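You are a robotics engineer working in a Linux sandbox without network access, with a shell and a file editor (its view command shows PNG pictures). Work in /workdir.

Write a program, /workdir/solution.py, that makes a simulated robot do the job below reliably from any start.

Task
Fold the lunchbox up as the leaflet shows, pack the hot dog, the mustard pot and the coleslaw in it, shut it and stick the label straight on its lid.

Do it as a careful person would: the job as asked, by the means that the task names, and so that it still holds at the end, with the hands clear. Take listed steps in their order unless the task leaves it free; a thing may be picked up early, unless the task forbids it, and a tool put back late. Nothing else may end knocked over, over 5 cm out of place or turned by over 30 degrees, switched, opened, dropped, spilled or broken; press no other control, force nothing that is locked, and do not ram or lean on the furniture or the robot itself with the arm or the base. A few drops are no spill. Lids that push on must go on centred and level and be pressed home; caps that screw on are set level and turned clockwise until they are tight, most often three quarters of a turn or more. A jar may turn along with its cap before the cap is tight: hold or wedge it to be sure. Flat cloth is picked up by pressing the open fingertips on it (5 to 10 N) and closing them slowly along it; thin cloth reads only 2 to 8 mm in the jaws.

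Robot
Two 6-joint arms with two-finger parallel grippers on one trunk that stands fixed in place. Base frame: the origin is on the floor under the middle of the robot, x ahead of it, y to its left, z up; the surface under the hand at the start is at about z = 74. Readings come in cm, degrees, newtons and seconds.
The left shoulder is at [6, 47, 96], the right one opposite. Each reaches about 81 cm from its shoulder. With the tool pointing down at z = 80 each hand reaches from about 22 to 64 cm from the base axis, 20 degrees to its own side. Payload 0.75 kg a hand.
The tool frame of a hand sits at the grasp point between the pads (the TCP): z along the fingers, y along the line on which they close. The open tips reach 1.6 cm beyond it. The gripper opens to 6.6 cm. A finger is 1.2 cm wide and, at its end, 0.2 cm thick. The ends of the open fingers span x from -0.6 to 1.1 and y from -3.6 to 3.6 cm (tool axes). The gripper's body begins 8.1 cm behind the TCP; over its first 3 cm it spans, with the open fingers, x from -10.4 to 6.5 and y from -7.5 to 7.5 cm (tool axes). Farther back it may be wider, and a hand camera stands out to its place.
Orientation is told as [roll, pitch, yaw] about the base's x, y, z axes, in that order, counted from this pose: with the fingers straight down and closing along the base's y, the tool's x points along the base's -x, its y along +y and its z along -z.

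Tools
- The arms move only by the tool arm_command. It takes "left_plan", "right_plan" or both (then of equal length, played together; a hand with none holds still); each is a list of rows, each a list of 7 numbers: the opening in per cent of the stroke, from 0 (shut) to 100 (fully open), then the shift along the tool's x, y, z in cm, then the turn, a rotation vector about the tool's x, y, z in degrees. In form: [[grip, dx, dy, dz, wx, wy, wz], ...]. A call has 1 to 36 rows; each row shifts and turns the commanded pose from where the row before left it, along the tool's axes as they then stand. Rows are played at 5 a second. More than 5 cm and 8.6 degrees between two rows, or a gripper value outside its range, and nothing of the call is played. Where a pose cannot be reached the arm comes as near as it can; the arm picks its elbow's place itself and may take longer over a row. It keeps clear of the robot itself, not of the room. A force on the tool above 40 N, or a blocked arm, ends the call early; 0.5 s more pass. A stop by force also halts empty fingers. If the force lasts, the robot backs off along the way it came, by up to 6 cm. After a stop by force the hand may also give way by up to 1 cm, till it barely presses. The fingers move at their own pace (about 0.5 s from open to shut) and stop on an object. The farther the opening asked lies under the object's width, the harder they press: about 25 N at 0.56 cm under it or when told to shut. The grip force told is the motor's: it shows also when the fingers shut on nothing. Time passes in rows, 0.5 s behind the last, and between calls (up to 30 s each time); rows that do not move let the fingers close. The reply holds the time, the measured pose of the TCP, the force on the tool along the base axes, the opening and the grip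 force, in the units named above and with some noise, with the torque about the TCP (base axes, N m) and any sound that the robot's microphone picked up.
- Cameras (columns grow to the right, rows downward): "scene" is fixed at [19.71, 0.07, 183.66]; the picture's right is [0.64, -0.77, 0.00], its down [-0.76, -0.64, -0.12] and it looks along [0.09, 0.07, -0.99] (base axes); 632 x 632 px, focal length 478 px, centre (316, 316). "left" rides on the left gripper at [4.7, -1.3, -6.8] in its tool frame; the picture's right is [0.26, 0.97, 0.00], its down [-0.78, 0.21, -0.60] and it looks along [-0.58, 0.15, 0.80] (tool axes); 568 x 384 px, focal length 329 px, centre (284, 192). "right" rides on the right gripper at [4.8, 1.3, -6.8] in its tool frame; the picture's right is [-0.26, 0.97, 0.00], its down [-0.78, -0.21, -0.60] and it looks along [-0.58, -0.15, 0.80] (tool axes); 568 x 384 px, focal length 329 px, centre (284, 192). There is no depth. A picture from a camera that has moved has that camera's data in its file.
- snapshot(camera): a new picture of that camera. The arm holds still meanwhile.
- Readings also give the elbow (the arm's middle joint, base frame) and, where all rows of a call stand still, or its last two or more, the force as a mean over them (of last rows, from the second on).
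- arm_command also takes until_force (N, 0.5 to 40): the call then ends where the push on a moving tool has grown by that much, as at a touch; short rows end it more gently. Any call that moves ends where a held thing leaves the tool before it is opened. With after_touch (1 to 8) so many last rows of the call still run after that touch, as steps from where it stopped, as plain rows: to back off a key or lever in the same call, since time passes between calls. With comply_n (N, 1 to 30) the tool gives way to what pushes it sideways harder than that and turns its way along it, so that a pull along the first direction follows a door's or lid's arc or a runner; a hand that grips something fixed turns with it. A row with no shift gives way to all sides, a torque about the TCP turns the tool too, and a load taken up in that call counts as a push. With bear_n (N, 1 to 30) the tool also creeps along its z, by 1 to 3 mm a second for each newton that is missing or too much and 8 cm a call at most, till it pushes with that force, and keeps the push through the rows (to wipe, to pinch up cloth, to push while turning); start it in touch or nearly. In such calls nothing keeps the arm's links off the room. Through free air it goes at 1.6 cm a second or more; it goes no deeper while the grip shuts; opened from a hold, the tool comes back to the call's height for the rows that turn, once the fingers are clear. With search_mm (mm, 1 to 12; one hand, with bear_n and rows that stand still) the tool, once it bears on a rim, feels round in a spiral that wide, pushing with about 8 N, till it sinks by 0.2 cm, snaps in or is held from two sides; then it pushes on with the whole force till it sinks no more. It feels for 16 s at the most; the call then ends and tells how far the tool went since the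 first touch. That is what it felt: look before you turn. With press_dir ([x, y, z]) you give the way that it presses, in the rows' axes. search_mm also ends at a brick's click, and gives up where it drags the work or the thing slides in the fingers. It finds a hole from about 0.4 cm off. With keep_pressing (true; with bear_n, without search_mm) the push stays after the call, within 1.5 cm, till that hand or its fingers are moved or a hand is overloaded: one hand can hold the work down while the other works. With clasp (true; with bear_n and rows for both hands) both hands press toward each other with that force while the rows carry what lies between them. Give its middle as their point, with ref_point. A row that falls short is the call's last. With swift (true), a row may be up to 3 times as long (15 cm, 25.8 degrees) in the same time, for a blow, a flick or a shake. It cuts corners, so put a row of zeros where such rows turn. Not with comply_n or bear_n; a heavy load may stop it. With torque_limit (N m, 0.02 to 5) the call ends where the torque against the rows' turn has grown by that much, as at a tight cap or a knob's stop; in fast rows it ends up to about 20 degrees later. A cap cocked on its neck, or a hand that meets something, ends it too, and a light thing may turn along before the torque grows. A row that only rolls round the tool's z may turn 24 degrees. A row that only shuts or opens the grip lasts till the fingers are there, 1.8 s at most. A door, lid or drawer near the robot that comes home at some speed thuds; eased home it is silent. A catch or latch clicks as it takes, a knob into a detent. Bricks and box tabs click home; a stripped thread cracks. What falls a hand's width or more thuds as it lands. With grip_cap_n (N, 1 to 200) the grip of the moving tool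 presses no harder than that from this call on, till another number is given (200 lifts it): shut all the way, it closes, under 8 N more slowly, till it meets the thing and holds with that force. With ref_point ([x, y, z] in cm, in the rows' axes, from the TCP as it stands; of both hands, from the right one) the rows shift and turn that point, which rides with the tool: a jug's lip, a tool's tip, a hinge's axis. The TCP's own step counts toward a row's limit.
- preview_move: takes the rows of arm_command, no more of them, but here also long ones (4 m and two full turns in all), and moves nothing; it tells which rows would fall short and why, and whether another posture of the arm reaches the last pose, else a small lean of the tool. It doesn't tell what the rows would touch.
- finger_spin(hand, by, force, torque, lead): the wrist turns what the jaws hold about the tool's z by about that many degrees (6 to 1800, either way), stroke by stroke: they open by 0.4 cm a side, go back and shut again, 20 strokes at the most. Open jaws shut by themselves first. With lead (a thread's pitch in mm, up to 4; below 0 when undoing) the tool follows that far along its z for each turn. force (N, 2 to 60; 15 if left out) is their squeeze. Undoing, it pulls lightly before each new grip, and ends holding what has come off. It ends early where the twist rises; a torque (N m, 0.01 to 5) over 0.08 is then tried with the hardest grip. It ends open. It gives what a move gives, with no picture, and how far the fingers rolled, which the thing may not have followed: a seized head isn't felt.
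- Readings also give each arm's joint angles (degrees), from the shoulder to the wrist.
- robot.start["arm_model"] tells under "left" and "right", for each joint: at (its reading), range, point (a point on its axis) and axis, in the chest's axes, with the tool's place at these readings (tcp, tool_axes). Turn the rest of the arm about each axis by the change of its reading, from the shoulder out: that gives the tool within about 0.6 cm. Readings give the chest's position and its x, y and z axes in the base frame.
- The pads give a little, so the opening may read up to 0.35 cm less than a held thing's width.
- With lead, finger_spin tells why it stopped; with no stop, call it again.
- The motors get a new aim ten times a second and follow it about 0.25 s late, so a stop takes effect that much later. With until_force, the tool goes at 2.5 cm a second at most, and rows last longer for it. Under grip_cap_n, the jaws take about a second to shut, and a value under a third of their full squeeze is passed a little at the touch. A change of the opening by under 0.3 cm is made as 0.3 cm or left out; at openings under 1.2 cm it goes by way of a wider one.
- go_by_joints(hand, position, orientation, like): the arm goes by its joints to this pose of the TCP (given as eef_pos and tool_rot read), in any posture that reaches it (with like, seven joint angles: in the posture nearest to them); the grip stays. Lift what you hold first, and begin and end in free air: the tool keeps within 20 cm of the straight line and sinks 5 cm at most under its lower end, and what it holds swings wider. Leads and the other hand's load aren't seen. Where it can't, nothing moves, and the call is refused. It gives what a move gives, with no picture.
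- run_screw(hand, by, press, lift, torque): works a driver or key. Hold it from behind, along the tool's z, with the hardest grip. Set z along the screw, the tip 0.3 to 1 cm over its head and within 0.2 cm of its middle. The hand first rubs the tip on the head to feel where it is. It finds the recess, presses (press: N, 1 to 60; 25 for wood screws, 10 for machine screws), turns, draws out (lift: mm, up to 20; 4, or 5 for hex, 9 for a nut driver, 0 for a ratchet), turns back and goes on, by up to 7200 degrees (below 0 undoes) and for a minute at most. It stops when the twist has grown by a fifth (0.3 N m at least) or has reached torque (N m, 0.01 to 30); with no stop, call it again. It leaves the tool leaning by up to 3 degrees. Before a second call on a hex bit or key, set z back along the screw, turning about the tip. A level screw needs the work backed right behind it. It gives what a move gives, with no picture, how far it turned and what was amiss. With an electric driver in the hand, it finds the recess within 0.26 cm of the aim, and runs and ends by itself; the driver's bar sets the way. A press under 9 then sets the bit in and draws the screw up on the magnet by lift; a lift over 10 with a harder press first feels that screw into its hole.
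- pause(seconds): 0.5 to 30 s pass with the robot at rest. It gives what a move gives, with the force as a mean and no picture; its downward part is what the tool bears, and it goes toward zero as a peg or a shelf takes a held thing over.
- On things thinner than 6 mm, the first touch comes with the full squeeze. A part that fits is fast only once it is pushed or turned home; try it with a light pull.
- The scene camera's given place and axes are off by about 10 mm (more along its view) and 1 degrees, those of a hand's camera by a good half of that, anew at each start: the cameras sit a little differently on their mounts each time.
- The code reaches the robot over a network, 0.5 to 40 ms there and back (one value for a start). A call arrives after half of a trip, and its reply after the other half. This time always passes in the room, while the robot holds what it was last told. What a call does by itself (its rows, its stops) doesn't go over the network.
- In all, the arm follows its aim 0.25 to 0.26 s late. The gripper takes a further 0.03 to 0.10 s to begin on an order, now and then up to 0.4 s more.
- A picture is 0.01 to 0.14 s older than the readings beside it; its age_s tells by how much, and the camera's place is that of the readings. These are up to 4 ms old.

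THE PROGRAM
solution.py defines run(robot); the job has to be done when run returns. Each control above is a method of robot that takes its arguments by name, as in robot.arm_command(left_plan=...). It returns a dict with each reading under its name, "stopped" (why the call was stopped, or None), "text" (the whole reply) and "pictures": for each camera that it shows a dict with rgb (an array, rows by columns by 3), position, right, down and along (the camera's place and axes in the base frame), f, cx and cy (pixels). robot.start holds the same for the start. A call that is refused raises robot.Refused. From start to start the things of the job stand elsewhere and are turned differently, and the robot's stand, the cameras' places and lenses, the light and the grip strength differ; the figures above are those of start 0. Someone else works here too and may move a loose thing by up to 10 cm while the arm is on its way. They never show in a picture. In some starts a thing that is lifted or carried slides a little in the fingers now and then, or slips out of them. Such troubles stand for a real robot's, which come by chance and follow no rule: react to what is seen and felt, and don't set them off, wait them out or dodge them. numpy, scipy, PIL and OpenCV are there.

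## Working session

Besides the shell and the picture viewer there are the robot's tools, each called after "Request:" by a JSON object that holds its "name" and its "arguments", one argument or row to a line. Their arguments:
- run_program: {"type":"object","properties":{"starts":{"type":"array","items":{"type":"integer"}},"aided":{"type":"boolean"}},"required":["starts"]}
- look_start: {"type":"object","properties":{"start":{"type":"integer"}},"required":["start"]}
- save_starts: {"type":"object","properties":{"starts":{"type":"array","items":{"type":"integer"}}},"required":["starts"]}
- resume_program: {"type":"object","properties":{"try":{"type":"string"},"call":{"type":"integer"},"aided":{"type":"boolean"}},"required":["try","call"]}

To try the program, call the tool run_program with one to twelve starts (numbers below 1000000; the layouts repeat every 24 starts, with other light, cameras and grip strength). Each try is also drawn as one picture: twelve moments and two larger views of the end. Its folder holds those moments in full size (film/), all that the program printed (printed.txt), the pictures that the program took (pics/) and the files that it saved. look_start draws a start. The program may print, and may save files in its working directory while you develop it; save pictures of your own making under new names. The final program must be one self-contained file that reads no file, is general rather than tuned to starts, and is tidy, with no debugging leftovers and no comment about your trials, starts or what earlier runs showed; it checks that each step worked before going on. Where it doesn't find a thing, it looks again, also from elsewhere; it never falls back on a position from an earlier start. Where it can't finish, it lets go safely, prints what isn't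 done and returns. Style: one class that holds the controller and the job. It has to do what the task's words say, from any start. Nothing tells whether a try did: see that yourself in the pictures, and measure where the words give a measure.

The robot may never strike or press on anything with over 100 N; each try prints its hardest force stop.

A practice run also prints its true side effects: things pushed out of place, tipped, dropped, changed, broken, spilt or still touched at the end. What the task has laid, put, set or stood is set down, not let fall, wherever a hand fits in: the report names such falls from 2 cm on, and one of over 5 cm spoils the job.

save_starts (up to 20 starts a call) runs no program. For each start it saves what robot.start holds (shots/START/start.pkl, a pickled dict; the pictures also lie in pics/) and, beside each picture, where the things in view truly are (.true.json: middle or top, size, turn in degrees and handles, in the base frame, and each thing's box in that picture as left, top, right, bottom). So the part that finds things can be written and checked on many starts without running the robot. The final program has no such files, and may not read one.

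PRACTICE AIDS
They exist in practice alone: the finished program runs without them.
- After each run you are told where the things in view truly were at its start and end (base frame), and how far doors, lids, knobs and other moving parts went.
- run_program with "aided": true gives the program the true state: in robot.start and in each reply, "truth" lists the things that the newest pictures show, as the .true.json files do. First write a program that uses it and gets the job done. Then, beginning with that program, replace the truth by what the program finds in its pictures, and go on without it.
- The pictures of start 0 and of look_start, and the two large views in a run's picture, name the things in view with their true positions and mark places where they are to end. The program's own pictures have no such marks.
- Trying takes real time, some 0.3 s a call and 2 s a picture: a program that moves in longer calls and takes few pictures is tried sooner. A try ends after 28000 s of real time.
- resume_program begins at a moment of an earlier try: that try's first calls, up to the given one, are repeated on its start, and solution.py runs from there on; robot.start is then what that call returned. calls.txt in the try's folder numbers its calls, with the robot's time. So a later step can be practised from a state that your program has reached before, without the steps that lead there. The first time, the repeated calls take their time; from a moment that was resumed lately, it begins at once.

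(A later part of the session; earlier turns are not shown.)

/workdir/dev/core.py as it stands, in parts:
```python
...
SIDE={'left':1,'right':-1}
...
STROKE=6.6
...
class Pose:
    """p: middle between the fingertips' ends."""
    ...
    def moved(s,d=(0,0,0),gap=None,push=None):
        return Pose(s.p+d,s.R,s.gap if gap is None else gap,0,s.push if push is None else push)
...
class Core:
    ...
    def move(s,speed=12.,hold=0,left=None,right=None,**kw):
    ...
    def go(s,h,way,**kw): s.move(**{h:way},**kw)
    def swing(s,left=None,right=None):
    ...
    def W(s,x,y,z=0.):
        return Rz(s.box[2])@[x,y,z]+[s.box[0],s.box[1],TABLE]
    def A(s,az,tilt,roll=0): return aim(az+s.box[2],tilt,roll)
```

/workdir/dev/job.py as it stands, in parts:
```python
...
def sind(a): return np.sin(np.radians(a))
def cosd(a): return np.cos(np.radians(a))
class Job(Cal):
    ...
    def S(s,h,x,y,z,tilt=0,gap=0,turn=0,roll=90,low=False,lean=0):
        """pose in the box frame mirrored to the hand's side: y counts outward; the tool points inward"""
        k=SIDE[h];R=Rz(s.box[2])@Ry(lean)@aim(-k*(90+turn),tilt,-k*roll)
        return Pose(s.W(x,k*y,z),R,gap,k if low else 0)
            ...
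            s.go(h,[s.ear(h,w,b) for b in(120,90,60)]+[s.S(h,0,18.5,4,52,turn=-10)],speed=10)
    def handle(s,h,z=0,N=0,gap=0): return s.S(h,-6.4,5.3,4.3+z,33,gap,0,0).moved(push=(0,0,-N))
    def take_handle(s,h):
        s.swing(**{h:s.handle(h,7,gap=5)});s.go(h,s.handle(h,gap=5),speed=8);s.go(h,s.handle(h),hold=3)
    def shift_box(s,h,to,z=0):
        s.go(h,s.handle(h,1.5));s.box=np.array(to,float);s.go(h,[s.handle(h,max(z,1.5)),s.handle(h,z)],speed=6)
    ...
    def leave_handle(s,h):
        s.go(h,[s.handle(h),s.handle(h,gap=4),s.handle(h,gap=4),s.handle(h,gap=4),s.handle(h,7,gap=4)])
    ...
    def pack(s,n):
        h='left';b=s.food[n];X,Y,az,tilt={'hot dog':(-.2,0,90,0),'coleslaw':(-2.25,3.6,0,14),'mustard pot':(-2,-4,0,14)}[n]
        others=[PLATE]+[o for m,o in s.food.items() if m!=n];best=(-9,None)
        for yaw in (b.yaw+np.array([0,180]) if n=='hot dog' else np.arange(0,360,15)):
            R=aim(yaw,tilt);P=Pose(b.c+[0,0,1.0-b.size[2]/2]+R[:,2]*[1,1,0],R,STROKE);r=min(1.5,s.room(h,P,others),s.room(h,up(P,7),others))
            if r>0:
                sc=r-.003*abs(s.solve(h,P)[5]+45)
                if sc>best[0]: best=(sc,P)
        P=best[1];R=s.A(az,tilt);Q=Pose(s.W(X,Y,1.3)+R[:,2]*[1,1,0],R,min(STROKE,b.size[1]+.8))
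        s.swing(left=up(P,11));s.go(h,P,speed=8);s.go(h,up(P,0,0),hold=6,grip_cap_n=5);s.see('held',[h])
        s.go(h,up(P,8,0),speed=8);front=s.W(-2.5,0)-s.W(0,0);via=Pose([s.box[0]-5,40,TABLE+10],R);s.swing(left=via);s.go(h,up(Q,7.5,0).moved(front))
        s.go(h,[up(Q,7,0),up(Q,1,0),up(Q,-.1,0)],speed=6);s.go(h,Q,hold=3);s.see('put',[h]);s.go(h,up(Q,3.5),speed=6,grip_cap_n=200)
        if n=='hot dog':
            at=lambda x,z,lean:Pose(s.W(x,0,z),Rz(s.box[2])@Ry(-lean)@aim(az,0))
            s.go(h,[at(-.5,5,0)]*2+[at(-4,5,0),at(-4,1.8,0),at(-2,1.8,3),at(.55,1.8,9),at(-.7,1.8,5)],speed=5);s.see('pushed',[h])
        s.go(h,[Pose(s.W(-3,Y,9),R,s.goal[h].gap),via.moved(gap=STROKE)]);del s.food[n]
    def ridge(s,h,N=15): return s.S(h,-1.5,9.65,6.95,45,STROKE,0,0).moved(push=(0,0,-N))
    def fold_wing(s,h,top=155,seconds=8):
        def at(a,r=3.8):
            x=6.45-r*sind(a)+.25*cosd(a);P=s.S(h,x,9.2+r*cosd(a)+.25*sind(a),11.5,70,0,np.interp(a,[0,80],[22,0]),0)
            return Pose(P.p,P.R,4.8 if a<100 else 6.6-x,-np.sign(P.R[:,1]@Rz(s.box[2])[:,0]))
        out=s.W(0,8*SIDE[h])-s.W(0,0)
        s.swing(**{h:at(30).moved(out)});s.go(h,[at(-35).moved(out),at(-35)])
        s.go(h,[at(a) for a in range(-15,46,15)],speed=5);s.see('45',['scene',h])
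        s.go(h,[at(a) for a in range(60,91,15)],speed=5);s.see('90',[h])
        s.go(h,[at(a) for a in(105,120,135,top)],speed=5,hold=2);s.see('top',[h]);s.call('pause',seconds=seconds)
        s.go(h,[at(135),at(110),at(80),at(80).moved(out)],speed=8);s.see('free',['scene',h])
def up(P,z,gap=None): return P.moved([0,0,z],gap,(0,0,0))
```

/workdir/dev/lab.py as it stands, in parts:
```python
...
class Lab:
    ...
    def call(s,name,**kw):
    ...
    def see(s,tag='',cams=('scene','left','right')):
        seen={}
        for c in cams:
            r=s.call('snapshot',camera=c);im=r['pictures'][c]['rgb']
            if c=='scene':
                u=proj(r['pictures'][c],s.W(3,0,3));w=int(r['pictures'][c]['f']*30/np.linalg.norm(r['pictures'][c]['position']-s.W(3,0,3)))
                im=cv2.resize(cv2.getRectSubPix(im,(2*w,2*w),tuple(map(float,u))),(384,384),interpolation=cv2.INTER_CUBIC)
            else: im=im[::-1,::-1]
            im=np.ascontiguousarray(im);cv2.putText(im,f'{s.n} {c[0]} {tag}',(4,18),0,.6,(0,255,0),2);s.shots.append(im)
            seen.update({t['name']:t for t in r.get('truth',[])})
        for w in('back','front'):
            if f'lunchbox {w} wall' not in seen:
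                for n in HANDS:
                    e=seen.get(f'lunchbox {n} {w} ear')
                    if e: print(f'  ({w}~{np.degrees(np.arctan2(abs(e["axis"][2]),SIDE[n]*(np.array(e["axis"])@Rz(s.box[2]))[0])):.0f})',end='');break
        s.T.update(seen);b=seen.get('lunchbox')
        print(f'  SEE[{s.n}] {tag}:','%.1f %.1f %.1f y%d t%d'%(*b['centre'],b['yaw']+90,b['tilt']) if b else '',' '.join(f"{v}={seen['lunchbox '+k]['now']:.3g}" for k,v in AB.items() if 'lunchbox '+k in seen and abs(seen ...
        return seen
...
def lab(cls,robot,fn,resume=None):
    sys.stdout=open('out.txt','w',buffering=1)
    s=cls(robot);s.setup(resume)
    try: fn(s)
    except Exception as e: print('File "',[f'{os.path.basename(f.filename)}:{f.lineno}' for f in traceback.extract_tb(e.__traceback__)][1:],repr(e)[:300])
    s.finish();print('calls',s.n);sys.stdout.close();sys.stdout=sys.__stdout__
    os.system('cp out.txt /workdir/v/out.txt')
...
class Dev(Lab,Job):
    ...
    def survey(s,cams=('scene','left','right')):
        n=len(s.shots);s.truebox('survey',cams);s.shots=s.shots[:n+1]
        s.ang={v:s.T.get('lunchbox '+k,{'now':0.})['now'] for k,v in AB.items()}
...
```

```bash
cat /workdir/v/out.txt
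```

```text
[269] 454.2 R(-3.0 -21.0 12.0) e(0 0 -0) F(9 9 -4) g6.6
[270] 460.4 R(7.2 -20.1 11.4) e(-0 -0 -1) F(-12 -5 4) g4.8
[271] 462.1 R(11.1 -11.3 11.3) e(-1 -1 -2) F(-18 -11 5) g4.8
[272] 463.8 R(6.8 -12.1 11.4) e(4 -4 -1) F(16 4 -6) g4.7
  SEE[274] 45: 37.9 11.9 74.4 y-1 t2 F=91.2 B=91.2 Lid=4.3 lO=89.6 lT=81.2 lI=98.1 lW=14.3 rO=89.6 rT=82.9 rI=96.4 rW=23.3
[275] 465.1 R(6.5 -10.3 11.4) e(13 -8 -1) F(7 -4 -2) g4.7
  SEE[276] 90: 37.9 11.9 74.5 y-1 t3 F=91.2 B=91.2 Lid=12.3 lO=89.6 lT=81.2 lI=98.1 lW=14.3 rO=89.6 rT=82.9 rI=96.4 rW=40.2
  CLEAR[277] right/rail/rW=0.3
[277] 467.1 R(7.7 -7.2 11.5) e(19 -13 -0) F(-6 -20 6) g1.9
  SEE[278] top: 38.4 12.6 74.4 y3 t3 F=91.2 B=91.2 Lid=10.4 lO=89.6 lT=81.2 lI=98.1 rO=89.6 rT=82.9 rI=96.4 rW=28.1
[280] 478.0 R(5.1 -18.1 11.4) e(-1 0 -1) F(10 7 -7) g4.8
  SEE[282] free: 37.2 11.3 74.3 y-6 t2 F=90.5 B=91.1 Lid=7.2 lO=89.6 lT=81.2 lI=98.1 lW=14.2 rO=89.6 rT=82.9 rI=96.4 rW=16.1
[283] 481.1 L(-6.1 3.9 11.0) e(2 2 -0) F(-3 1 -7) g4.0
[284] 485.9 L(-3.0 20.9 12.0) e(-0 -1 0) F(10 -2 -4) g6.5
  SEE[287] survey: 37.0 11.4 74.1 y-6 t0 B=91 Lid=6.4 lO=89.6 lT=81.2 lI=98.1 lW=14.2 rO=89.6 rT=82.9 rI=96.4 rW=16.1
  box [36.91 11.66 -5.73] moved [-0.94 -0.45 -4.71]
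[288] 488.6 R(-1.4 -9.6 11.0) e(1 0 0) F(-1 -2 -6) g6.6
  CLEAR[289] right/rail/rW=0.0
[289] 490.3 R(-2.1 -10.7 4.3) e(-6 -11 -26) F(2 1 4) g6.6
[290] 492.6 L(-10.1 32.5 12.0) e(-1 -1 -0) F(10 -1 -2) g6.5
[291] 494.6 L(-10.2 32.6 0.9) e(-1 0 -1) F(3 2 4) g6.5
[292] 497.3 L(-10.3 32.6 0.8) e(-2 0 -2) F(3 -1 6) g5.3
  SEE[293] held: 35.2 14.3 74.1 y-15 t0 F=90.4 B=91.2 Lid=7.2 lO=89.6 lI=98.1 rO=89.6 rT=82.9 rI=96.4 rW=16.1
[294] 498.9 L(-10.1 32.6 8.9) e(0 0 -1) F(-2 1 -8) g5.3
[295] 503.1 L(-7.8 27.7 9.9) e(-0 0 -1) F(-8 3 -2) g5.3
  CLEAR[296] left/rail/T=0.0 left/rail/Lid=0.0
[296] 506.1 L(-2.9 0.1 8.5) e(-2 1 -3) F(-8 10 -1) g5.3
  CLEAR[297] left/rail/Lid=0.0 left/rail/T=0.0 left/motor/T=0.1
[297] 508.9 L(-0.3 0.2 0.9) e(-1 2 -3) F(0 -1 3) g5.1
  CLEAR[298] left/rail/Lid=0.0
[298] 510.3 L(-0.3 0.3 0.9) e(-1 3 -4) F(7 -7 -6) g6.1
  SEE[299] put: 37.7 12.4 74.2 y-6 t0 F=88.5 B=88 lFE=89.6 lO=89.6 lT=81.4 lI=97.9 rO=89.6 rT=83.2 rI=96.1 rW=15.8
  CLEAR[300] left/rail/Lid=0.0 left/motor/T=0.4
[300] 511.5 L(-0.1 0.1 4.7) e(1 1 -1) F(-2 2 -7) g6.2
  CLEAR[301] left/rail/Lid=0.0
[301] 515.6 L(-0.6 -0.0 1.7) e(1 -0 -1) F(-5 6 2) g0.0
  SEE[302] pushed: 37.5 12.4 74.1 y-8 t0 F=89 B=89.2 Lid=3.9 lBE=89.6 lO=89.6 lT=81.6 lI=97.6 rO=89.6 rT=83.3 rI=96 rW=15.8
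  CLEAR[303] left/rail/Lid=0.0 left/rail/T=0.0
[303] 519.4 L(-7.8 27.5 10.0) e(0 -2 0) F(9 -3 -4) g6.6
  CLEAR[304] right/rail/rW=0.0
[304] 521.6 R(-0.7 -19.6 10.9) e(-2 0 -0) F(7 8 -5) g6.6
[305] 524.8 L(12.0 34.7 11.9) e(-1 1 -1) F(-12 1 -1) g6.6
[306] 526.7 L(11.8 34.7 0.7) e(-3 1 -3) F(-0 0 4) g6.6
[307] 529.7 L(11.8 34.7 0.6) e(-2 1 -4) F(-2 -0 6) g5.1
  SEE[308] held: 37.5 12.4 74.1 y-8 t0 F=89 B=89.2 Lid=3.9 lO=89.6 lT=81.6 lW=14 rO=89.6 rT=83.3 rI=96 rW=15.8
[309] 531.3 L(12.0 34.8 8.9) e(-0 2 -1) F(-3 1 -7) g5.1
[310] 533.6 L(-7.7 27.7 9.9) e(1 -0 -1) F(10 -3 -2) g5.1
[311] 536.4 L(-4.6 3.6 8.6) e(-1 0 -2) F(-6 9 -1) g5.1
  CLEAR[312] left/d405/T=0.0 left/d405/Lid=0.0
[312] 538.7 L(-2.0 3.6 1.1) e(-0 0 -1) F(1 -2 7) g5.1
  CLEAR[313] left/d405/Lid=0.0
[313] 540.1 L(-2.0 3.7 1.0) e(-0 1 -3) F(8 -7 -6) g6.4
  SEE[314] put: 37.5 12.4 74.1 y-8 t0 F=89.1 B=89.3 Lid=3.1 lO=89.6 lT=81.7 lI=97.6 lW=14 rO=89.6 rT=83.3 rI=96 rW=15.8
  CLEAR[315] left/d405/Lid=0.0 left/d405/T=0.0
[315] 541.3 L(-1.9 3.6 4.7) e(1 -0 -1) F(-1 2 -7) g6.4
  CLEAR[316] left/d405/T=0.0
[316] 544.4 L(-7.7 27.6 10.0) e(1 -1 0) F(9 -4 -3) g6.4
[317] 546.8 L(3.6 36.4 11.9) e(-1 0 -1) F(-11 0 -0) g6.4
[318] 548.8 L(3.4 36.4 0.7) e(-2 -0 -3) F(2 0 4) g6.4
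[319] 552.3 L(3.4 36.4 0.6) e(-2 0 -4) F(2 -1 6) g4.1
  SEE[320] held: 37.5 12.4 74.1 y-8 t0 F=89.1 B=89.3 Lid=2.7 lO=89.6 lT=81.7 rO=89.6 rT=83.3 rI=96 rW=15.8
[321] 553.9 L(3.7 36.5 8.8) e(0 1 -1) F(-2 2 -8) g4.1
[322] 556.2 L(-7.7 27.7 9.9) e(1 0 -1) F(9 -2 -2) g4.1
[323] 559.6 L(-4.4 -3.9 8.5) e(-1 1 -3) F(-6 11 -0) g4.1
  CLEAR[324] left/d405/T=0.0 left/d405/Lid=0.0
[324] 562.0 L(-1.7 -4.0 1.1) e(1 0 -1) F(-2 -1 9) g4.1
  CLEAR[325] left/f+1/coleslaw=0.0 left/d405/Lid=0.0
[325] 563.3 L(-1.7 -3.7 1.1) e(0 3 -2) F(5 -7 -4) g5.2
  SEE[326] put: 37.2 11.9 74.1 y-5 t0 F=89.2 B=89.3 Lid=1.6 lO=89.6 lT=81.7 lI=97.6 rO=89.6 rT=83.3 rI=96 rW=15.8
  CLEAR[327] left/f+1/coleslaw=0.0 left/d405/Lid=0.0 left/d405/T=0.0
[327] 564.5 L(-1.7 -4.0 4.7) e(1 0 -1) F(-3 2 -8) g5.2
  CLEAR[328] left/d405/T=0.0
[328] 568.3 L(-7.8 27.5 10.0) e(-0 -2 0) F(9 -5 -1) g6.5
  (back~89)  SEE[331] survey: 37.3 11.9 74.1 y-5 t0 F=89.2 Lid=2.8 lFE=89.6 lBE=89.6 lO=89.6 lT=81.7 lI=97.6 lW=14 rO=89.6 rT=83.3 rI=96 rW=15.7
  box [37.22 12.17 -5.13] moved [0.31 0.51 0.6 ]
hot dog [ 2.72 -0.86  2.1 ] -92.0 0
mustard pot [-2.36 -4.63  1.6 ] 95.0 0
coleslaw [-2.71  2.57  2.  ] 25.0 0
calls 331
```

View /workdir/v/see.png

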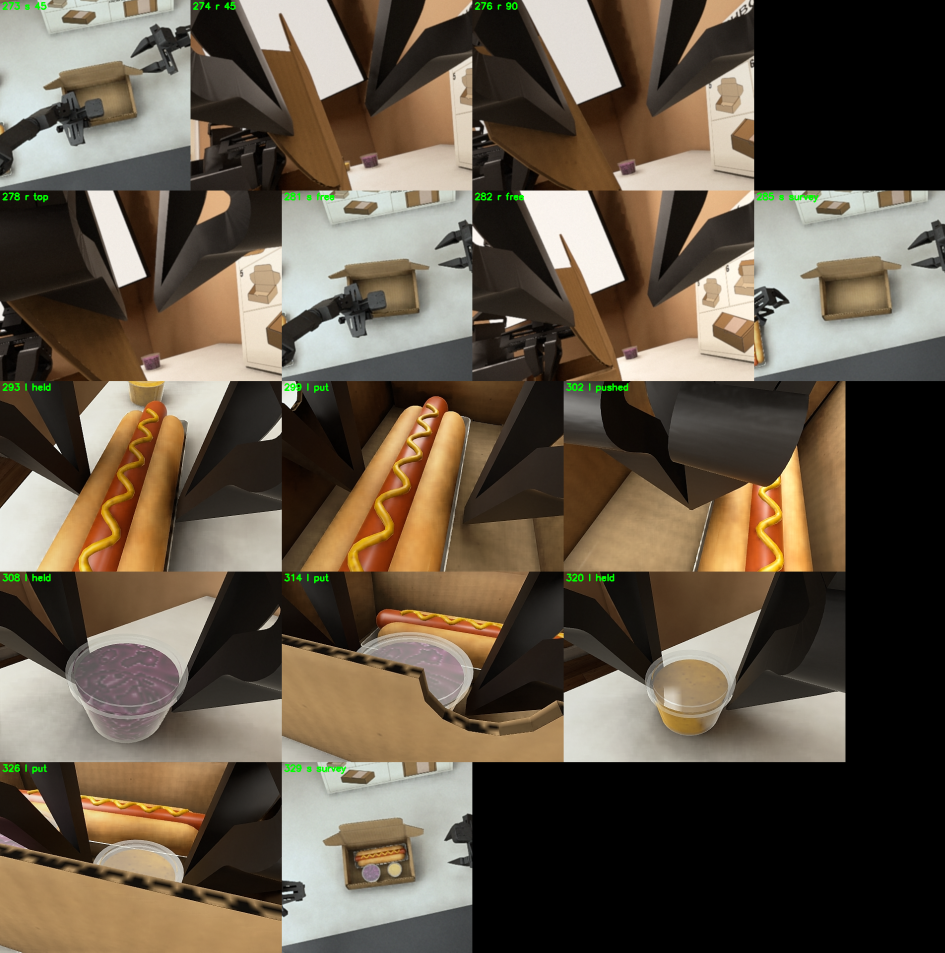

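```bash
cd /workdir && python3 - <<'E'
t=open('dev/job.py').read()
a=t.index("    def ridge(s,h");b=t.index("def up(P,z,gap=None)")
t=t[:a]+'''    def fold_wing(s,h,top=155,seconds=8):
        def at(a):
            r=np.interp(a,[40,110],[4.4,3.8]);give=np.interp(a,[-30,10,55,110],[0,1.8,1.8,0])
            x=6.45-give-r*sind(a)+.25*cosd(a);P=s.S(h,x,9.2+r*cosd(a)+.25*sind(a),11.5,70,0,np.interp(a,[20,90],[22,0]),0)
            return Pose(P.p,P.R,5.5 if a<100 else 6.6-x,-np.sign(P.R[:,1]@Rz(s.box[2])[:,0]))
        out=s.W(0,8*SIDE[h])-s.W(0,0)
        s.swing(**{h:at(10).moved(out)});s.go(h,[at(-35).moved(out),at(-35)])
        s.go(h,[at(a) for a in range(-15,46,15)],speed=5);s.see('45',['scene',h])
        s.go(h,[at(a) for a in range(60,91,15)],speed=5);s.see('90',[h])
        s.go(h,[at(a) for a in(105,120,135,top)],speed=5,hold=2);s.see('top',[h]);s.call('pause',seconds=seconds)
        s.go(h,[at(135),at(110),at(80),at(80).moved(out)],speed=8);s.see('free',['scene'])
    def on_flap(s,lid,flap,r,y,off=0.):
        return s.W(6.45-12.5*sind(lid)-r*sind(lid+flap)+off*cosd(lid+flap),y,6.45+12.5*cosd(lid)+r*cosd(lid+flap)+off*sind(lid+flap))
    def fold_flap(s):
        h='left';at=lambda lid,flap,gap=0,r=1.4:Pose(s.on_flap(lid,flap,r,4.5),s.A(0,lid+flap,-90),gap);L=s.ang['Lid']
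        s.go(h,up(s.goal[h],10));s.swing(left=at(L,0,STROKE,7.5).moved(s.W(0,12)-s.W(0,0)))
        s.go(h,[at(L,0,STROKE,7.5),at(L,0,STROKE)]);s.go(h,at(L,0),hold=2)
        s.go(h,[at(np.interp(f,[0,40],[L,-5]),f) for f in range(10,111,10)],hold=5);s.see('flap',['scene',h])
        s.go(h,[at(5,80),at(20,55)]);s.see('lid',['scene'])
        s.go(h,[at(12,58),at(12,58,4),at(12,58,4),at(12,58,4,8)],speed=8)
    def shut_lid(s):
        h,o='left','right';u=Rz(s.box[2])[:,0];L=s.ang['Lid']
        stop=lambda x,y,N=0:s.S(o,x,y,4.5,55,0,25,110).moved(push=-N*u)
        at=lambda lid,flap,N=0,off=.4:Pose(s.on_flap(lid,flap,3,-4.3,off),s.A(0,np.interp(lid,[10,60],[25,55])),STROKE,0,N*(u*sind(lid+flap-90)-[0,0,cosd(lid+flap-90)]))
        s.swing(left=at(L,50,0,5),right=up(stop(9,18),3));s.move(left=at(L,50,0,1.5),right=[stop(9,15),stop(8.5,6.5),stop(7.1,6.5)]);s.see('ready',['scene',h])
        s.go(h,[at(L,60),at(L+5,90,4),at(30,95,4)],speed=5);s.see('30',[h])
        s.move(left=[at(40,102,4),at(50,112,4)],right=stop(7.1,6.5,3),speed=5);s.see('50',[h])
        s.go(h,[at(57,118,4),at(65,118,4)],speed=4);s.see('65',[h])
        s.go(h,[at(76,105,2)],speed=4);s.see('76',[h])
        top=lambda x,z,N=0:Pose(s.W(x,0,z),s.A(0,20),STROKE,0,(0,0,-N))
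        s.move(left=[at(76,100,0,2),up(at(76,100,0,2),6),top(-4.5,13)],right=[stop(9,7),stop(9,16),up(stop(9,18),4)]);s.see('free',[h])
        s.go(h,[top(-5,7),top(-5,6.7,8)],speed=4,hold=3);s.see('shut',[h]);s.go(h,top(-5,12));s.see('free',['scene',h])
'''+t[b:]
t=t.replace("'hot dog':(-.2,0,90,0)","'hot dog':(-.2,0,90,-15)").replace("Ry(-lean)@aim(az,0)","Ry(-lean)@aim(az,tilt)")
open('dev/job.py','w').write(t)
E
cat > solution.py <<'E'
import sys; sys.path.insert(0,'/workdir/dev')
from lab import *
def exp(s):
    s.take_handle('left');s.shift_box('left',[37,7,0]);s.go('left',s.handle('left',N=15));s.fold_wing('right')
    s.leave_handle('left');s.swing(left=s.S('left',-3,21,12,50,STROKE,0,0));s.survey();s.go('right',s.goal['right'].moved([-9,0,3]));s.take_handle('right');s.go('right',s.handle('right',N=15))
    s.fold_wing('left');s.survey();s.fold_flap();s.survey()
def run(robot): lab(Dev,robot,exp,('073_start5',331))
E
python3 dev/dry.py 5
```

```text
  CLEAR[333] left/f+1/coleslaw=0.7
  CLEAR[345] right/rail/rW=0.2
  CLEAR[380] L-R/cam/d405=1.3 left/d405/lI=0.0
File " ['solution.py:6', 'job.py:214', 'core.py:93', 'core.py:92', 'lab.py:86', 'core.py:67', 'core.py:51', 'core.py:48'] Unreachable('left limit [43.61 11.5  93.94] [ -56.79   17.65   97.01   45.44   48.39 -173.44]')
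calls 379
```

```bash
cd /workdir && sed -i "s/Pose(s.on_flap(lid,flap,r,4.5),s.A(0,lid+flap,-90),gap)/Pose(s.on_flap(lid,flap,r,4),s.S(h,0,0,0,22,roll=0,lean=-lid-flap).R,gap)/" dev/job.py && python3 dev/dry.py 5
```

```text
  CLEAR[333] left/f+1/coleslaw=0.7
  CLEAR[345] right/rail/rW=0.2
  CLEAR[379] left/rail/lI=0.0 left/motor/lI=0.0
  CLEAR[382] left/motor/lI=0.0 left/rail/lI=0.0
dry ok, 68 s, calls 387
```

Request:
{"name": "resume_program", "arguments": {
  "try": "073_start5",
  "call": 331,
  "aided": true
}}

```text
start 5: the program ran to its end; ended at 660 s after 56 calls; force stops 0; side effects: lunch box front is still touched; lunch box right dust is still touched; lunch box does not stay where it was left; lunch mustard does not stay where it was left; lunch dog does not stay where it was left; picture: runs/074_start5/film.png
truly, at the start (base frame, cm): lunchbox middle [28.4, 3.4, 74.1], turned -85.0 degrees; hot dog middle [28.0, 33.9, 75.8], turned -180.0 degrees; lunchbox inside top [28.8, 3.4, 74.3], turned -85.0 degrees; mustard pot middle [44.0, 47.1, 75.3], turned 131.0 degrees; coleslaw middle [42.8, 35.3, 75.7], turned 57.0 degrees; label middle [31.0, -33.8, 81.5], turned -111.0 degrees; lunchbox right outer wall middle [29.6, -10.1, 74.1], turned to 0.0 degrees (shut 90.0, open 0.0); lunchbox front wall middle [18.9, 2.6, 74.1], turned to 0.0 degrees (shut 90.0, open 0.0); lunchbox back wall middle [37.9, 4.2, 74.1], turned to -0.0 degrees (shut 90.0, open 0.0); lunchbox right wall top middle [29.9, -13.5, 74.1], turned to 0.0 degrees (shut 90.0, open 0.0); lunchbox right front ear middle [20.1, -10.2, 74.1], turned to -0.0 degrees (shut 90.0, open 0.0); lunchbox right back ear middle [38.9, -8.6, 74.1], turned to 0.0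 degrees (shut 90.0, open 0.0); lunchbox left inner wall middle [26.6, 23.7, 74.1], turned to 0.0 degrees (shut 90.0, open 0.0); lunchbox right inner wall middle [30.2, -16.9, 74.1], turned to 0.0 degrees (shut 90.0, open 0.0); lunchbox left back ear middle [36.7, 17.0, 74.1], turned to 0.0 degrees (shut 90.0, open 0.0); lunchbox left wall top middle [26.9, 20.3, 74.1], turned to 0.0 degrees (shut 90.0, open 0.0)
truly, at the end (base frame, cm): lunchbox middle [36.4, 7.6, 74.8], turned -74.0 degrees; hot dog middle [39.4, 7.4, 77.0], turned -72.0 degrees; lunchbox inside top [36.8, 7.7, 75.0], turned -74.0 degrees; mustard pot middle [35.5, 2.4, 76.0], turned 115.0 degrees; coleslaw middle [33.2, 9.5, 76.4], turned 45.0 degrees; label middle [31.0, -33.8, 81.5], turned -111.0 degrees; lunchbox front wall middle [29.9, 5.7, 77.2], turned to 86.8 degrees (shut 90.0, open 0.0); lunchbox tuck flap middle [35.5, 7.3, 94.3], turned to 52.3 degrees (shut 90.0, open 0.0); lunchbox right front ear middle [35.4, -3.1, 77.6], turned to 89.5 degrees (shut 90.0, open 0.0); lunchbox right wall top middle [38.6, -2.2, 81.1], turned to 83.3 degrees (shut 90.0, open 0.0); lunchbox right inner wall middle [38.8, -1.7, 78.0], turned to 96.0 degrees (shut 90.0, open 0.0); lunchbox right outer wall middle [39.0, -2.4, 77.9], turned to 89.6 degrees (shut 90.0, open 0.0); lunchbox right lid wing middle [40.4, -0.6, 86.9], turned to 95.0 degrees (shut 90.0, open 0.0); lunchbox lid middle [40.0, 8.6, 87.6], turned to 13.7 degrees (shut 90.0, open 0.0); lunchbox back wall middle [42.3, 9.3, 78.5], turned to 89.8 degrees (shut 90.0, open 0.0); lunchbox left lid wing middle [36.2, 19.5, 87.5], turned to 15.9 degrees (shut 90.0, open 0.0)
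truly, parts that move: lunchbox right outer wall turns from 90 (shut) to 0 (open) degrees: 0 at the start, 0 to 89.6 on the way, 89.6 at the end; lunchbox front wall turns from 90 (shut) to 0 (open) degrees: 0 at the start, 0 to 91.2 on the way, 86.8 at the end; lunchbox back wall turns from 90 (shut) to 0 (open) degrees: -0 at the start, -0 to 91.2 on the way, 89.8 at the end; lunchbox right wall top turns from 90 (shut) to 0 (open) degrees: 0 at the start, 0 to 83.5 on the way, 83.3 at the end; lunchbox right front ear turns from 90 (shut) to 0 (open) degrees: -0 at the start, -0 to 89.9 on the way, 89.5 at the end; lunchbox right back ear turns from 90 (shut) to 0 (open) degrees: 0 at the start, 0 to 89.9 on the way, 89.6 at the end; lunchbox left inner wall turns from 90 (shut) to 0 (open) degrees: 0 at the start, 0 to 98.1 on the way, 97.2 at the end; lunchbox right inner wall turns from 90 (shut) to 0 (open) degrees: 0 at the start, 0 to 96.4 on the way, 96 at the end
```

```bash
cd /workdir && sed -i "s/and abs(seen\['lunchbox '+k\]\['now'\])>1.5))/and abs(seen['lunchbox '+k]['now']-getattr(s,'told',{}).get(k,0))>1.5));s.told={**getattr(s,'told',{}),**{k:seen['lunchbox '+k]['now'] for k in AB if 'lunchbox '+k in seen and abs(seen['lunchbox '+k]['now']-getattr(s,'told',{}).get(k,0))>1.5}}/" dev/lab.py; sed -E 's/ [lr](O|T|I|FE|BE)=[0-9.]+//g' /workdir/v/out.txt
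```

```text
[332] 573.0 L(-6.4 5.3 11.2) e(-0 0 -1) F(-9 4 1) g5.0
  CLEAR[333] left/f+1/coleslaw=0.7
[333] 574.6 L(-6.6 5.2 4.1) e(-2 -1 -2) F(3 -3 4) g5.0
[334] 576.3 L(-6.5 5.3 4.0) e(-1 0 -3) F(2 1 7) g0.2
[335] 577.0 L(-6.6 5.4 5.3) e(-2 1 -5) F(-2 2 -10) g0.2
[336] 579.0 L(-6.6 5.4 4.0) e(-2 1 -3) F(-1 0 5) g0.2
[337] 580.2 L(-6.6 5.3 4.0) e(-2 0 -3) F(-1 1 18) g0.2
[338] 582.7 R(6.8 -20.6 11.4) e(-0 -1 -1) F(-13 -3 4) g5.5
[339] 584.7 R(11.6 -11.6 11.4) e(-2 -0 -1) F(-17 -9 5) g5.5
[340] 587.2 R(4.8 -12.1 11.2) e(3 -3 -3) F(13 5 -8) g5.5
  (back~92)  SEE[342] 45: 36.9 6.6 74.3 y-1 t1 F=90.7 Lid=7.6 rW=44.3
[343] 588.5 R(4.5 -9.5 11.3) e(-2 -1 -2) F(9 5 -8) g5.5
  SEE[344] 90: 36.9 6.6 74.1 y-1 t0 F=89.8 B=89.8 Lid=3 rW=90.1
  CLEAR[345] right/rail/rW=0.2
[345] 590.5 R(5.7 -6.0 11.3) e(0 -1 -2) F(-10 -11 4) g1.8
  (back~89)  SEE[346] top: 37.0 6.8 74.1 y0 t0 F=89.8 Lid=2 rW=155
[348] 601.4 R(4.2 -17.9 11.5) e(-2 1 -0) F(10 6 -7) g5.5
  SEE[349] free: 37.1 6.8 74.2 y0 t0 F=89.8 B=89.3 rW=92.5
  CLEAR[350] left/f+1/coleslaw=0.7
[350] 604.0 L(-6.5 5.2 11.3) e(-1 -1 -0) F(-2 2 -7) g4.0
[351] 606.1 L(-3.0 20.9 12.0) e(-0 -1 -0) F(9 -1 -6) g6.6
  (back~89)  (front~90)  SEE[354] survey: 37.1 6.8 74.1 y0 t0 lW=14 rW=92.5
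  box [37.02  7.07  0.43] moved [0.02 0.07 0.43]
[355] 607.6 R(-4.8 -17.9 14.4) e(-0 1 -1) F(10 4 -7) g5.5
[356] 611.3 R(-6.4 -5.2 11.2) e(0 1 -1) F(-5 -9 0) g5.0
  CLEAR[357] right/rail/rW=0.0
[357] 612.9 R(-6.4 -4.8 5.2) e(0 5 9) F(-2 -1 12) g5.1
  CLEAR[358] right/rail/rW=0.0
[358] 614.6 R(-5.4 -5.0 5.4) e(10 3 11) F(-1 -6 10) g0.5
  CLEAR[359] right/rail/rW=0.0
[359] 615.7 R(-5.4 -5.0 5.4) e(10 3 11) F(1 -2 24) g0.5
[360] 617.8 L(6.7 20.6 11.3) e(-1 1 -2) F(-12 -1 4) g5.5
[361] 619.8 L(11.7 11.7 11.3) e(-1 1 -2) F(-14 3 4) g5.5
[362] 622.4 L(4.7 12.1 11.3) e(2 3 -2) F(13 1 -7) g5.5
  (back~84)  SEE[364] 45: 37.4 7.2 74.2 y14 t0 F=83.7 Lid=24.3 lW=29.3
[365] 623.8 L(5.8 11.4 11.5) e(11 20 -0) F(8 25 -1) g5.5
  (back~84)  SEE[366] 90: 37.5 7.2 74.2 y13 t1 F=83.8 Lid=24.2 lW=45.2 rW=93.8
  CLEAR[367] left/rail/lW=0.2
[367] 625.8 L(6.3 6.6 11.5) e(6 7 -0) F(-13 17 10) g1.9
  SEE[368] top: 37.4 7.0 74.2 y14 t0 F=83.8 B=83.7 Lid=24.5 lW=16.3
[370] 636.8 L(4.3 17.9 11.4) e(-1 -1 -1) F(9 -2 -7) g5.5
  SEE[371] free: 36.3 7.6 74.1 y20 t0 F=83.9 B=85 Lid=25.3 lW=15.9 rW=87.3
  SEE[374] survey: 36.3 7.6 74.1 y20 t0 F=83.9 B=85 Lid=25.3 lW=15.9 rW=87.3
  box [36.25  7.87 20.14] moved [-0.77  0.8  19.71]
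[375] 638.5 L(10.6 14.4 21.4) e(-0 -0 -1) F(-2 -0 -6) g5.5
[376] 644.9 L(-2.2 16.0 24.5) e(-1 -0 -0) F(5 -8 2) g6.6
[377] 647.3 L(0.3 4.0 19.0) e(-2 -0 -1) F(1 -2 5) g6.6
[378] 648.8 L(1.0 4.1 19.0) e(5 1 -1) F(2 -1 9) g0.2
  CLEAR[379] L-R/d405/d405=0.0 left/wrist/plate=0.8
[379] 655.4 L(5.2 3.2 18.7) e(-10 -8 1) F(-3 -1 6) g0.2
  (back~87)  SEE[381] flap: 36.9 7.4 74.2 y15 t1 F=84.1 Lid=7.2 T=99.7 lW=15.9 rW=92.5
  CLEAR[382] L-R/d405/d405=0.3
[382] 657.6 L(0.7 3.9 19.0) e(-1 -1 4) F(-1 4 -3) g0.2
  (back~92)  SEE[383] lid: 36.5 7.7 74.4 y16 t2 F=84.2 Lid=19.4 T=54.8 lW=15.9 rW=95.5
[384] 660.3 L(-3.7 4.1 21.4) e(-1 1 -0) F(0 2 -7) g4.0
  SEE[387] survey: 36.4 7.6 74.8 y16 t6 F=86.8 B=89.8 Lid=13.7 T=52.3 lW=15.9 rW=95
  box [36.38  7.87 16.38] moved [ 0.14  0.   -3.76]
calls 387
```

View /workdir/v/see.png

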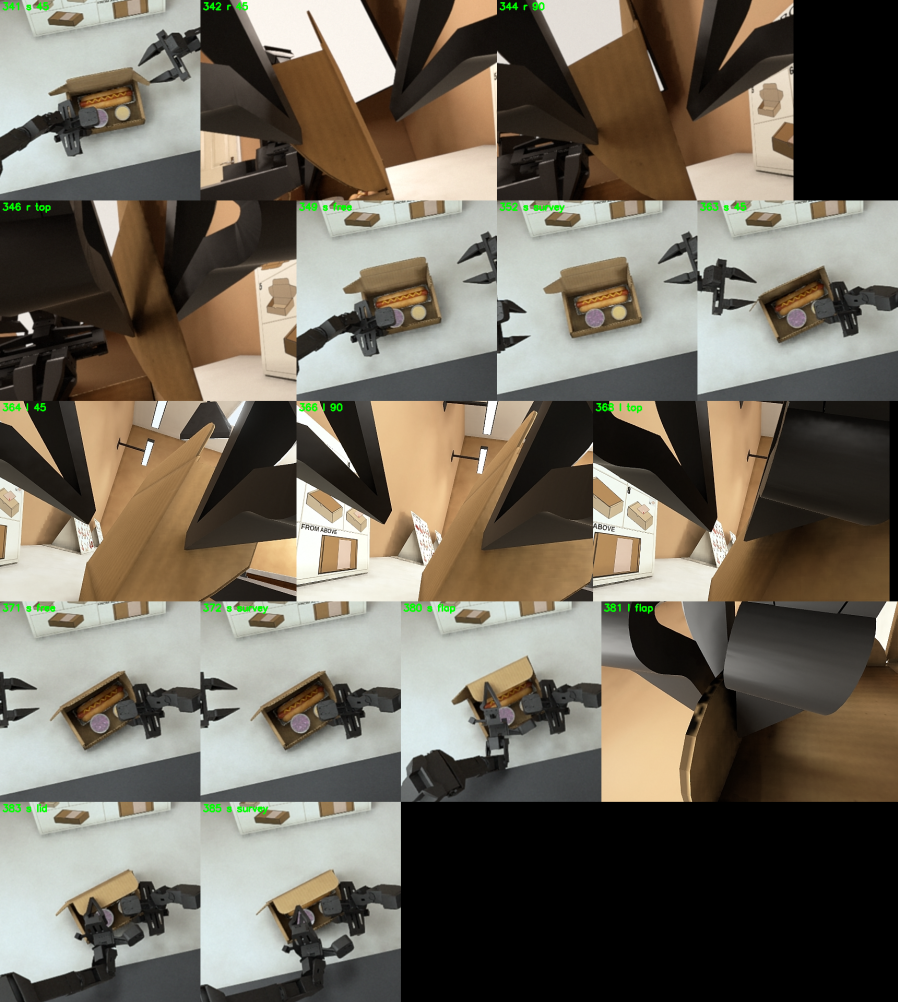

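```bash
cd /workdir && python3 - <<'E'
t=open('dev/job.py').read()
t=t.replace("return s.S(h,-6.4,5.3,4.3+z,33,gap,0,0)","return (s.S(h,-6.4,5.3,5.1+z,44,gap,0,0) if s.ang['rI']>60 else s.S(h,-6.4,4,4+z,25,gap,0,0))")
t=t.replace("give=np.interp(a,[-30,10,55,110],[0,1.8,1.8,0])","give=np.interp(a,[-30,10,55,110,150],[0,1.8,1.8,0,-.6])").replace("5.5 if a<100 else 6.6-x","5.5 if a<100 else 6.6-give-x")
t=t.replace("s.go(h,[at(5,80),at(20,55)])","s.go(h,[at(5,80),at(15,55)])").replace("[at(12,58),at(12,58,4),at(12,58,4),at(12,58,4,8)]","[at(8,56),at(8,56,4),at(8,56,4),at(8,56,4,8)]")
open('dev/job.py','w').write(t)
E
cat > solution.py <<'E'
import sys; sys.path.insert(0,'/workdir/dev')
from lab import *
def exp(s):
    s.take_handle('right');s.go('right',s.handle('right',N=12))
    s.fold_wing('left');s.survey();s.fold_flap();s.leave_handle('right');s.go('right',s.goal['right'].moved([0,-12,0]));s.survey();s.shut_lid();s.survey()
def run(robot): lab(Dev,robot,exp,('074_start5',355))
E
python3 dev/dry.py 5 | grep -v lI
```

```text
  CLEAR[357] right/rail/rW=0.5
  CLEAR[358] right/rail/rW=0.5
  CLEAR[359] right/rail/rW=0.5
  CLEAR[367] left/rail/lW=0.2
  CLEAR[400] left/cam/plate=0.4
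  CLEAR[402] left/cam/plate=0.0
dry ok, 65 s, calls 411
```

```bash
cd /workdir && sed -i "s/s.take_handle('right');s.go/s.take_handle('right');s.shift_box('right',[39,5,0]);s.go/" solution.py && python3 dev/dry.py 5 | grep -v "lI\|rW"
```

```text
  CLEAR[369] left/rail/lW=0.2
  CLEAR[404] left/cam/plate=0.5
dry ok, 67 s, calls 413
```

Request:
{"name": "resume_program", "arguments": {
  "try": "074_start5",
  "call": 355,
  "aided": true
}}

```text
start 5: the program ran to its end; ended at 687 s after 58 calls; force stops 0; side effects: lunch box flap is still touched; picture: runs/075_start5/film.png
truly, at the start (base frame, cm): lunchbox middle [28.4, 3.4, 74.1], turned -85.0 degrees; hot dog middle [28.0, 33.9, 75.8], turned -180.0 degrees; lunchbox inside top [28.8, 3.4, 74.3], turned -85.0 degrees; mustard pot middle [44.0, 47.1, 75.3], turned 131.0 degrees; coleslaw middle [42.8, 35.3, 75.7], turned 57.0 degrees; label middle [31.0, -33.8, 81.5], turned -111.0 degrees; lunchbox right outer wall middle [29.6, -10.1, 74.1], turned to 0.0 degrees (shut 90.0, open 0.0); lunchbox front wall middle [18.9, 2.6, 74.1], turned to 0.0 degrees (shut 90.0, open 0.0); lunchbox back wall middle [37.9, 4.2, 74.1], turned to -0.0 degrees (shut 90.0, open 0.0); lunchbox right wall top middle [29.9, -13.5, 74.1], turned to 0.0 degrees (shut 90.0, open 0.0); lunchbox right front ear middle [20.1, -10.2, 74.1], turned to -0.0 degrees (shut 90.0, open 0.0); lunchbox right back ear middle [38.9, -8.6, 74.1], turned to 0.0 degrees (shut 90.0, open 0.0); lunchbox left inner wall middle [26.6, 23.7, 74.1], turned to 0.0 degrees (shut 90.0, open 0.0); lunchbox right inner wall middle [30.2, -16.9, 74.1], turned to 0.0 degrees (shut 90.0, open 0.0); lunchbox left back ear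 middle [36.7, 17.0, 74.1], turned to 0.0 degrees (shut 90.0, open 0.0); lunchbox left wall top middle [26.9, 20.3, 74.1], turned to 0.0 degrees (shut 90.0, open 0.0)
truly, at the end (base frame, cm): lunchbox middle [42.5, 5.5, 74.1], turned -90.0 degrees; hot dog middle [45.2, 4.8, 76.1], turned -88.0 degrees; lunchbox inside top [42.9, 5.5, 74.3], turned -90.0 degrees; mustard pot middle [40.0, 0.7, 75.6], turned 100.0 degrees; coleslaw middle [39.6, 8.0, 76.0], turned 30.0 degrees; label middle [31.0, -33.8, 81.5], turned -111.0 degrees; lunchbox tuck flap middle [36.1, 5.5, 86.7], turned to 57.7 degrees (shut 90.0, open 0.0); lunchbox front wall middle [36.1, 5.5, 77.3], turned to 90.4 degrees (shut 90.0, open 0.0); lunchbox lid middle [43.7, 5.5, 84.1], turned to 53.1 degrees (shut 90.0, open 0.0); lunchbox right wall top middle [42.4, -4.5, 80.5], turned to 83.4 degrees (shut 90.0, open 0.0); lunchbox right lid wing middle [42.2, -3.8, 82.3], turned to 88.9 degrees (shut 90.0, open 0.0); lunchbox right outer wall middle [42.4, -4.9, 77.3], turned to 89.6 degrees (shut 90.0, open 0.0); lunchbox right inner wall middle [42.4, -4.2, 77.4], turned to 95.9 degrees (shut 90.0, open 0.0); lunchbox left wall top middle [42.5, 15.5, 80.5], turned to 81.9 degrees (shut 90.0, open 0.0); lunchbox left inner wall middle [42.5, 15.1, 77.4], turned to 97.4 degrees (shut 90.0, open 0.0); lunchbox left outer wall middle [42.5, 15.8, 77.3], turned to 89.6 degrees (shut 90.0, open 0.0)
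truly, parts that move: lunchbox right outer wall turns from 90 (shut) to 0 (open) degrees: 0 at the start, 0 to 89.6 on the way, 89.6 at the end; lunchbox front wall turns from 90 (shut) to 0 (open) degrees: 0 at the start, 0 to 90.9 on the way, 90.4 at the end; lunchbox back wall turns from 90 (shut) to 0 (open) degrees: -0 at the start, -0 to 91.2 on the way, 90.9 at the end; lunchbox right wall top turns from 90 (shut) to 0 (open) degrees: 0 at the start, 0 to 83.4 on the way, 83.4 at the end; lunchbox right front ear turns from 90 (shut) to 0 (open) degrees: -0 at the start, -0 to -0 on the way, -0 at the end; lunchbox right back ear turns from 90 (shut) to 0 (open) degrees: 0 at the start, 0 to 89.6 on the way, 89.6 at the end; lunchbox left inner wall turns from 90 (shut) to 0 (open) degrees: 0 at the start, 0 to 97.6 on the way, 97.4 at the end; lunchbox right inner wall turns from 90 (shut) to 0 (open) degrees: 0 at the start, 0 to 96 on the way, 95.9 at the end
```

```bash
grep -v CLEAR /workdir/v/out.txt
```

```text
[356] 610.4 R(-6.5 -5.2 12.1) e(-1 1 -0) F(-6 -9 2) g5.0
[357] 611.9 R(-6.6 -5.3 4.9) e(-2 0 -2) F(-3 -2 4) g5.0
[358] 613.5 R(-6.6 -5.3 4.9) e(-2 0 -2) F(-3 -3 5) g0.3
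[359] 614.2 R(-6.7 -5.4 5.8) e(-3 -1 -8) F(8 10 -10) g0.3
[360] 615.9 R(-6.6 -5.5 4.9) e(-2 -2 -2) F(-4 -4 6) g0.3
[361] 617.0 R(-6.5 -5.4 4.8) e(-1 -1 -3) F(-2 -2 17) g0.3
[362] 619.2 L(6.7 20.5 11.4) e(-1 0 -1) F(-12 -1 4) g5.5
[363] 621.1 L(11.8 11.6 11.3) e(-0 0 -2) F(-15 3 5) g5.5
[364] 623.7 L(4.7 12.0 11.3) e(2 2 -2) F(14 -0 -8) g5.5
  (back~92)  SEE[366] 45: 38.8 4.6 74.2 y0 t1 F=90.9 lBE=89.6 lO=89.6 lT=81.8 lI=97.5 lW=45.6 rO=89.6 rT=83.3 rI=96 rW=92.5
[367] 624.9 L(4.6 9.6 11.4) e(-1 1 -1) F(10 -1 -6) g5.5
  (back~90)  SEE[368] 90: 38.9 4.6 74.1 y0 t0 Lid=4.1 lW=90.3
[369] 627.3 L(6.2 5.9 11.2) e(-1 -0 -3) F(-12 6 5) g2.0
  (back~89)  SEE[370] top: 39.0 4.5 74.1 y-1 t0 Lid=1 lW=160 rBE=89.6
[372] 638.7 L(4.3 17.9 11.5) e(-1 -1 -0) F(11 -2 -7) g5.5
  (back~89)  SEE[373] free: 39.0 4.5 74.1 y-1 t0 lW=96
  (back~89)  SEE[376] survey: 39.0 4.5 74.1 y-1 t0 
  box [38.98  4.77 -0.69] moved [-0.02 -0.23 -0.69]
[377] 640.4 L(4.2 18.3 21.4) e(0 1 -1) F(-3 -1 -7) g5.5
[378] 643.6 L(6.2 15.9 26.6) e(1 -1 1) F(-1 1 -8) g6.6
[379] 645.7 L(6.1 3.9 20.1) e(-1 -1 -2) F(3 -2 5) g6.6
[380] 647.2 L(6.1 3.9 20.0) e(-1 -1 -4) F(6 -3 8) g0.2
[381] 654.6 L(5.9 3.7 18.7) e(-3 -3 1) F(-6 3 8) g0.2
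  (back~88)  SEE[383] flap: 39.1 4.5 74.1 y-1 t0 T=105
[384] 657.1 L(1.7 3.8 19.1) e(-2 -2 0) F(1 -1 -0) g0.2
  (back~92)  SEE[385] lid: 39.0 4.5 74.2 y-1 t1 Lid=14.2 T=54.3
[386] 659.7 L(-2.5 4.1 22.3) e(0 1 -0) F(6 -9 -4) g4.0
[387] 662.2 R(-6.6 -5.2 12.1) e(-2 1 -0) F(-2 -1 -6) g4.0
[388] 663.8 R(-6.4 -17.2 12.1) e(-2 1 -0) F(8 7 -6) g4.0
  (back~91)  SEE[391] survey: 38.9 4.4 74.1 y-1 t0 Lid=5.1
  box [38.86  4.65 -0.59] moved [-0.11 -0.12  0.1 ]
[392] 670.1 L(5.7 -4.3 24.6) e(-1 -0 -1) F(-14 20 -9) g6.6 R(9.0 -18.2 7.4) e(-0 -2 -1) F(-15 -5 2) g0.0
[393] 672.1 L(3.6 -4.4 21.7) e(-2 -1 -1) F(13 -22 3) g6.6 R(7.0 -6.5 4.4) e(-1 -0 -1) F(18 11 -8) g0.0
  SEE[395] ready: 38.9 4.3 74.1 y-1 t0 B=90.5 Lid=3.1
[396] 674.8 L(-2.5 -4.3 16.1) e(-0 -0 2) F(5 -17 2) g6.6
  SEE[397] 30: 38.9 4.4 74.1 y-1 t0 Lid=36.7 T=78.8
[398] 676.5 L(-5.0 -4.5 12.0) e(-6 -2 3) F(-6 -3 10) g6.6 R(7.2 -6.6 4.5) e(1 -1 -0) F(10 3 -5) g0.0
  SEE[399] 50: 39.2 4.2 74.2 y-1 t0 Lid=58.9 T=83.4
[400] 678.1 L(-5.9 -4.7 8.8) e(-8 -4 1) F(-8 -2 7) g6.6
  SEE[401] 65: 39.4 4.1 74.2 y-1 t0 Lid=74.9 T=79.7
[402] 679.5 L(-6.4 -4.6 6.6) e(-4 -3 1) F(-3 -3 6) g6.6
  SEE[403] 76: 39.4 4.1 74.1 y-2 t0 Lid=84.7 T=64.2 rW=88.9
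[404] 682.7 L(-4.7 -0.2 13.0) e(-2 -2 -0) F(-8 12 0) g6.6 R(8.9 -18.1 8.5) e(-1 -1 -0) F(15 7 -7) g0.0
  SEE[405] free: 41.2 5.3 74.1 y-4 t0 Lid=50.7 T=62.5
[406] 685.9 L(-5.5 0.4 5.4) e(-5 4 -13) F(-0 -1 4) g6.6
  SEE[407] shut: 42.3 5.5 74.1 y-1 t0 Lid=80 T=64.4
[408] 687.1 L(-5.2 -0.1 12.1) e(-2 -1 1) F(-1 2 -6) g6.6
  SEE[410] free: 42.5 5.5 74.1 y0 t0 Lid=53.2 T=57.7
  SEE[413] survey: 42.5 5.5 74.1 y0 t0 
  box [42.43  5.74 -0.13] moved [3.56 1.09 0.46]
calls 413
```

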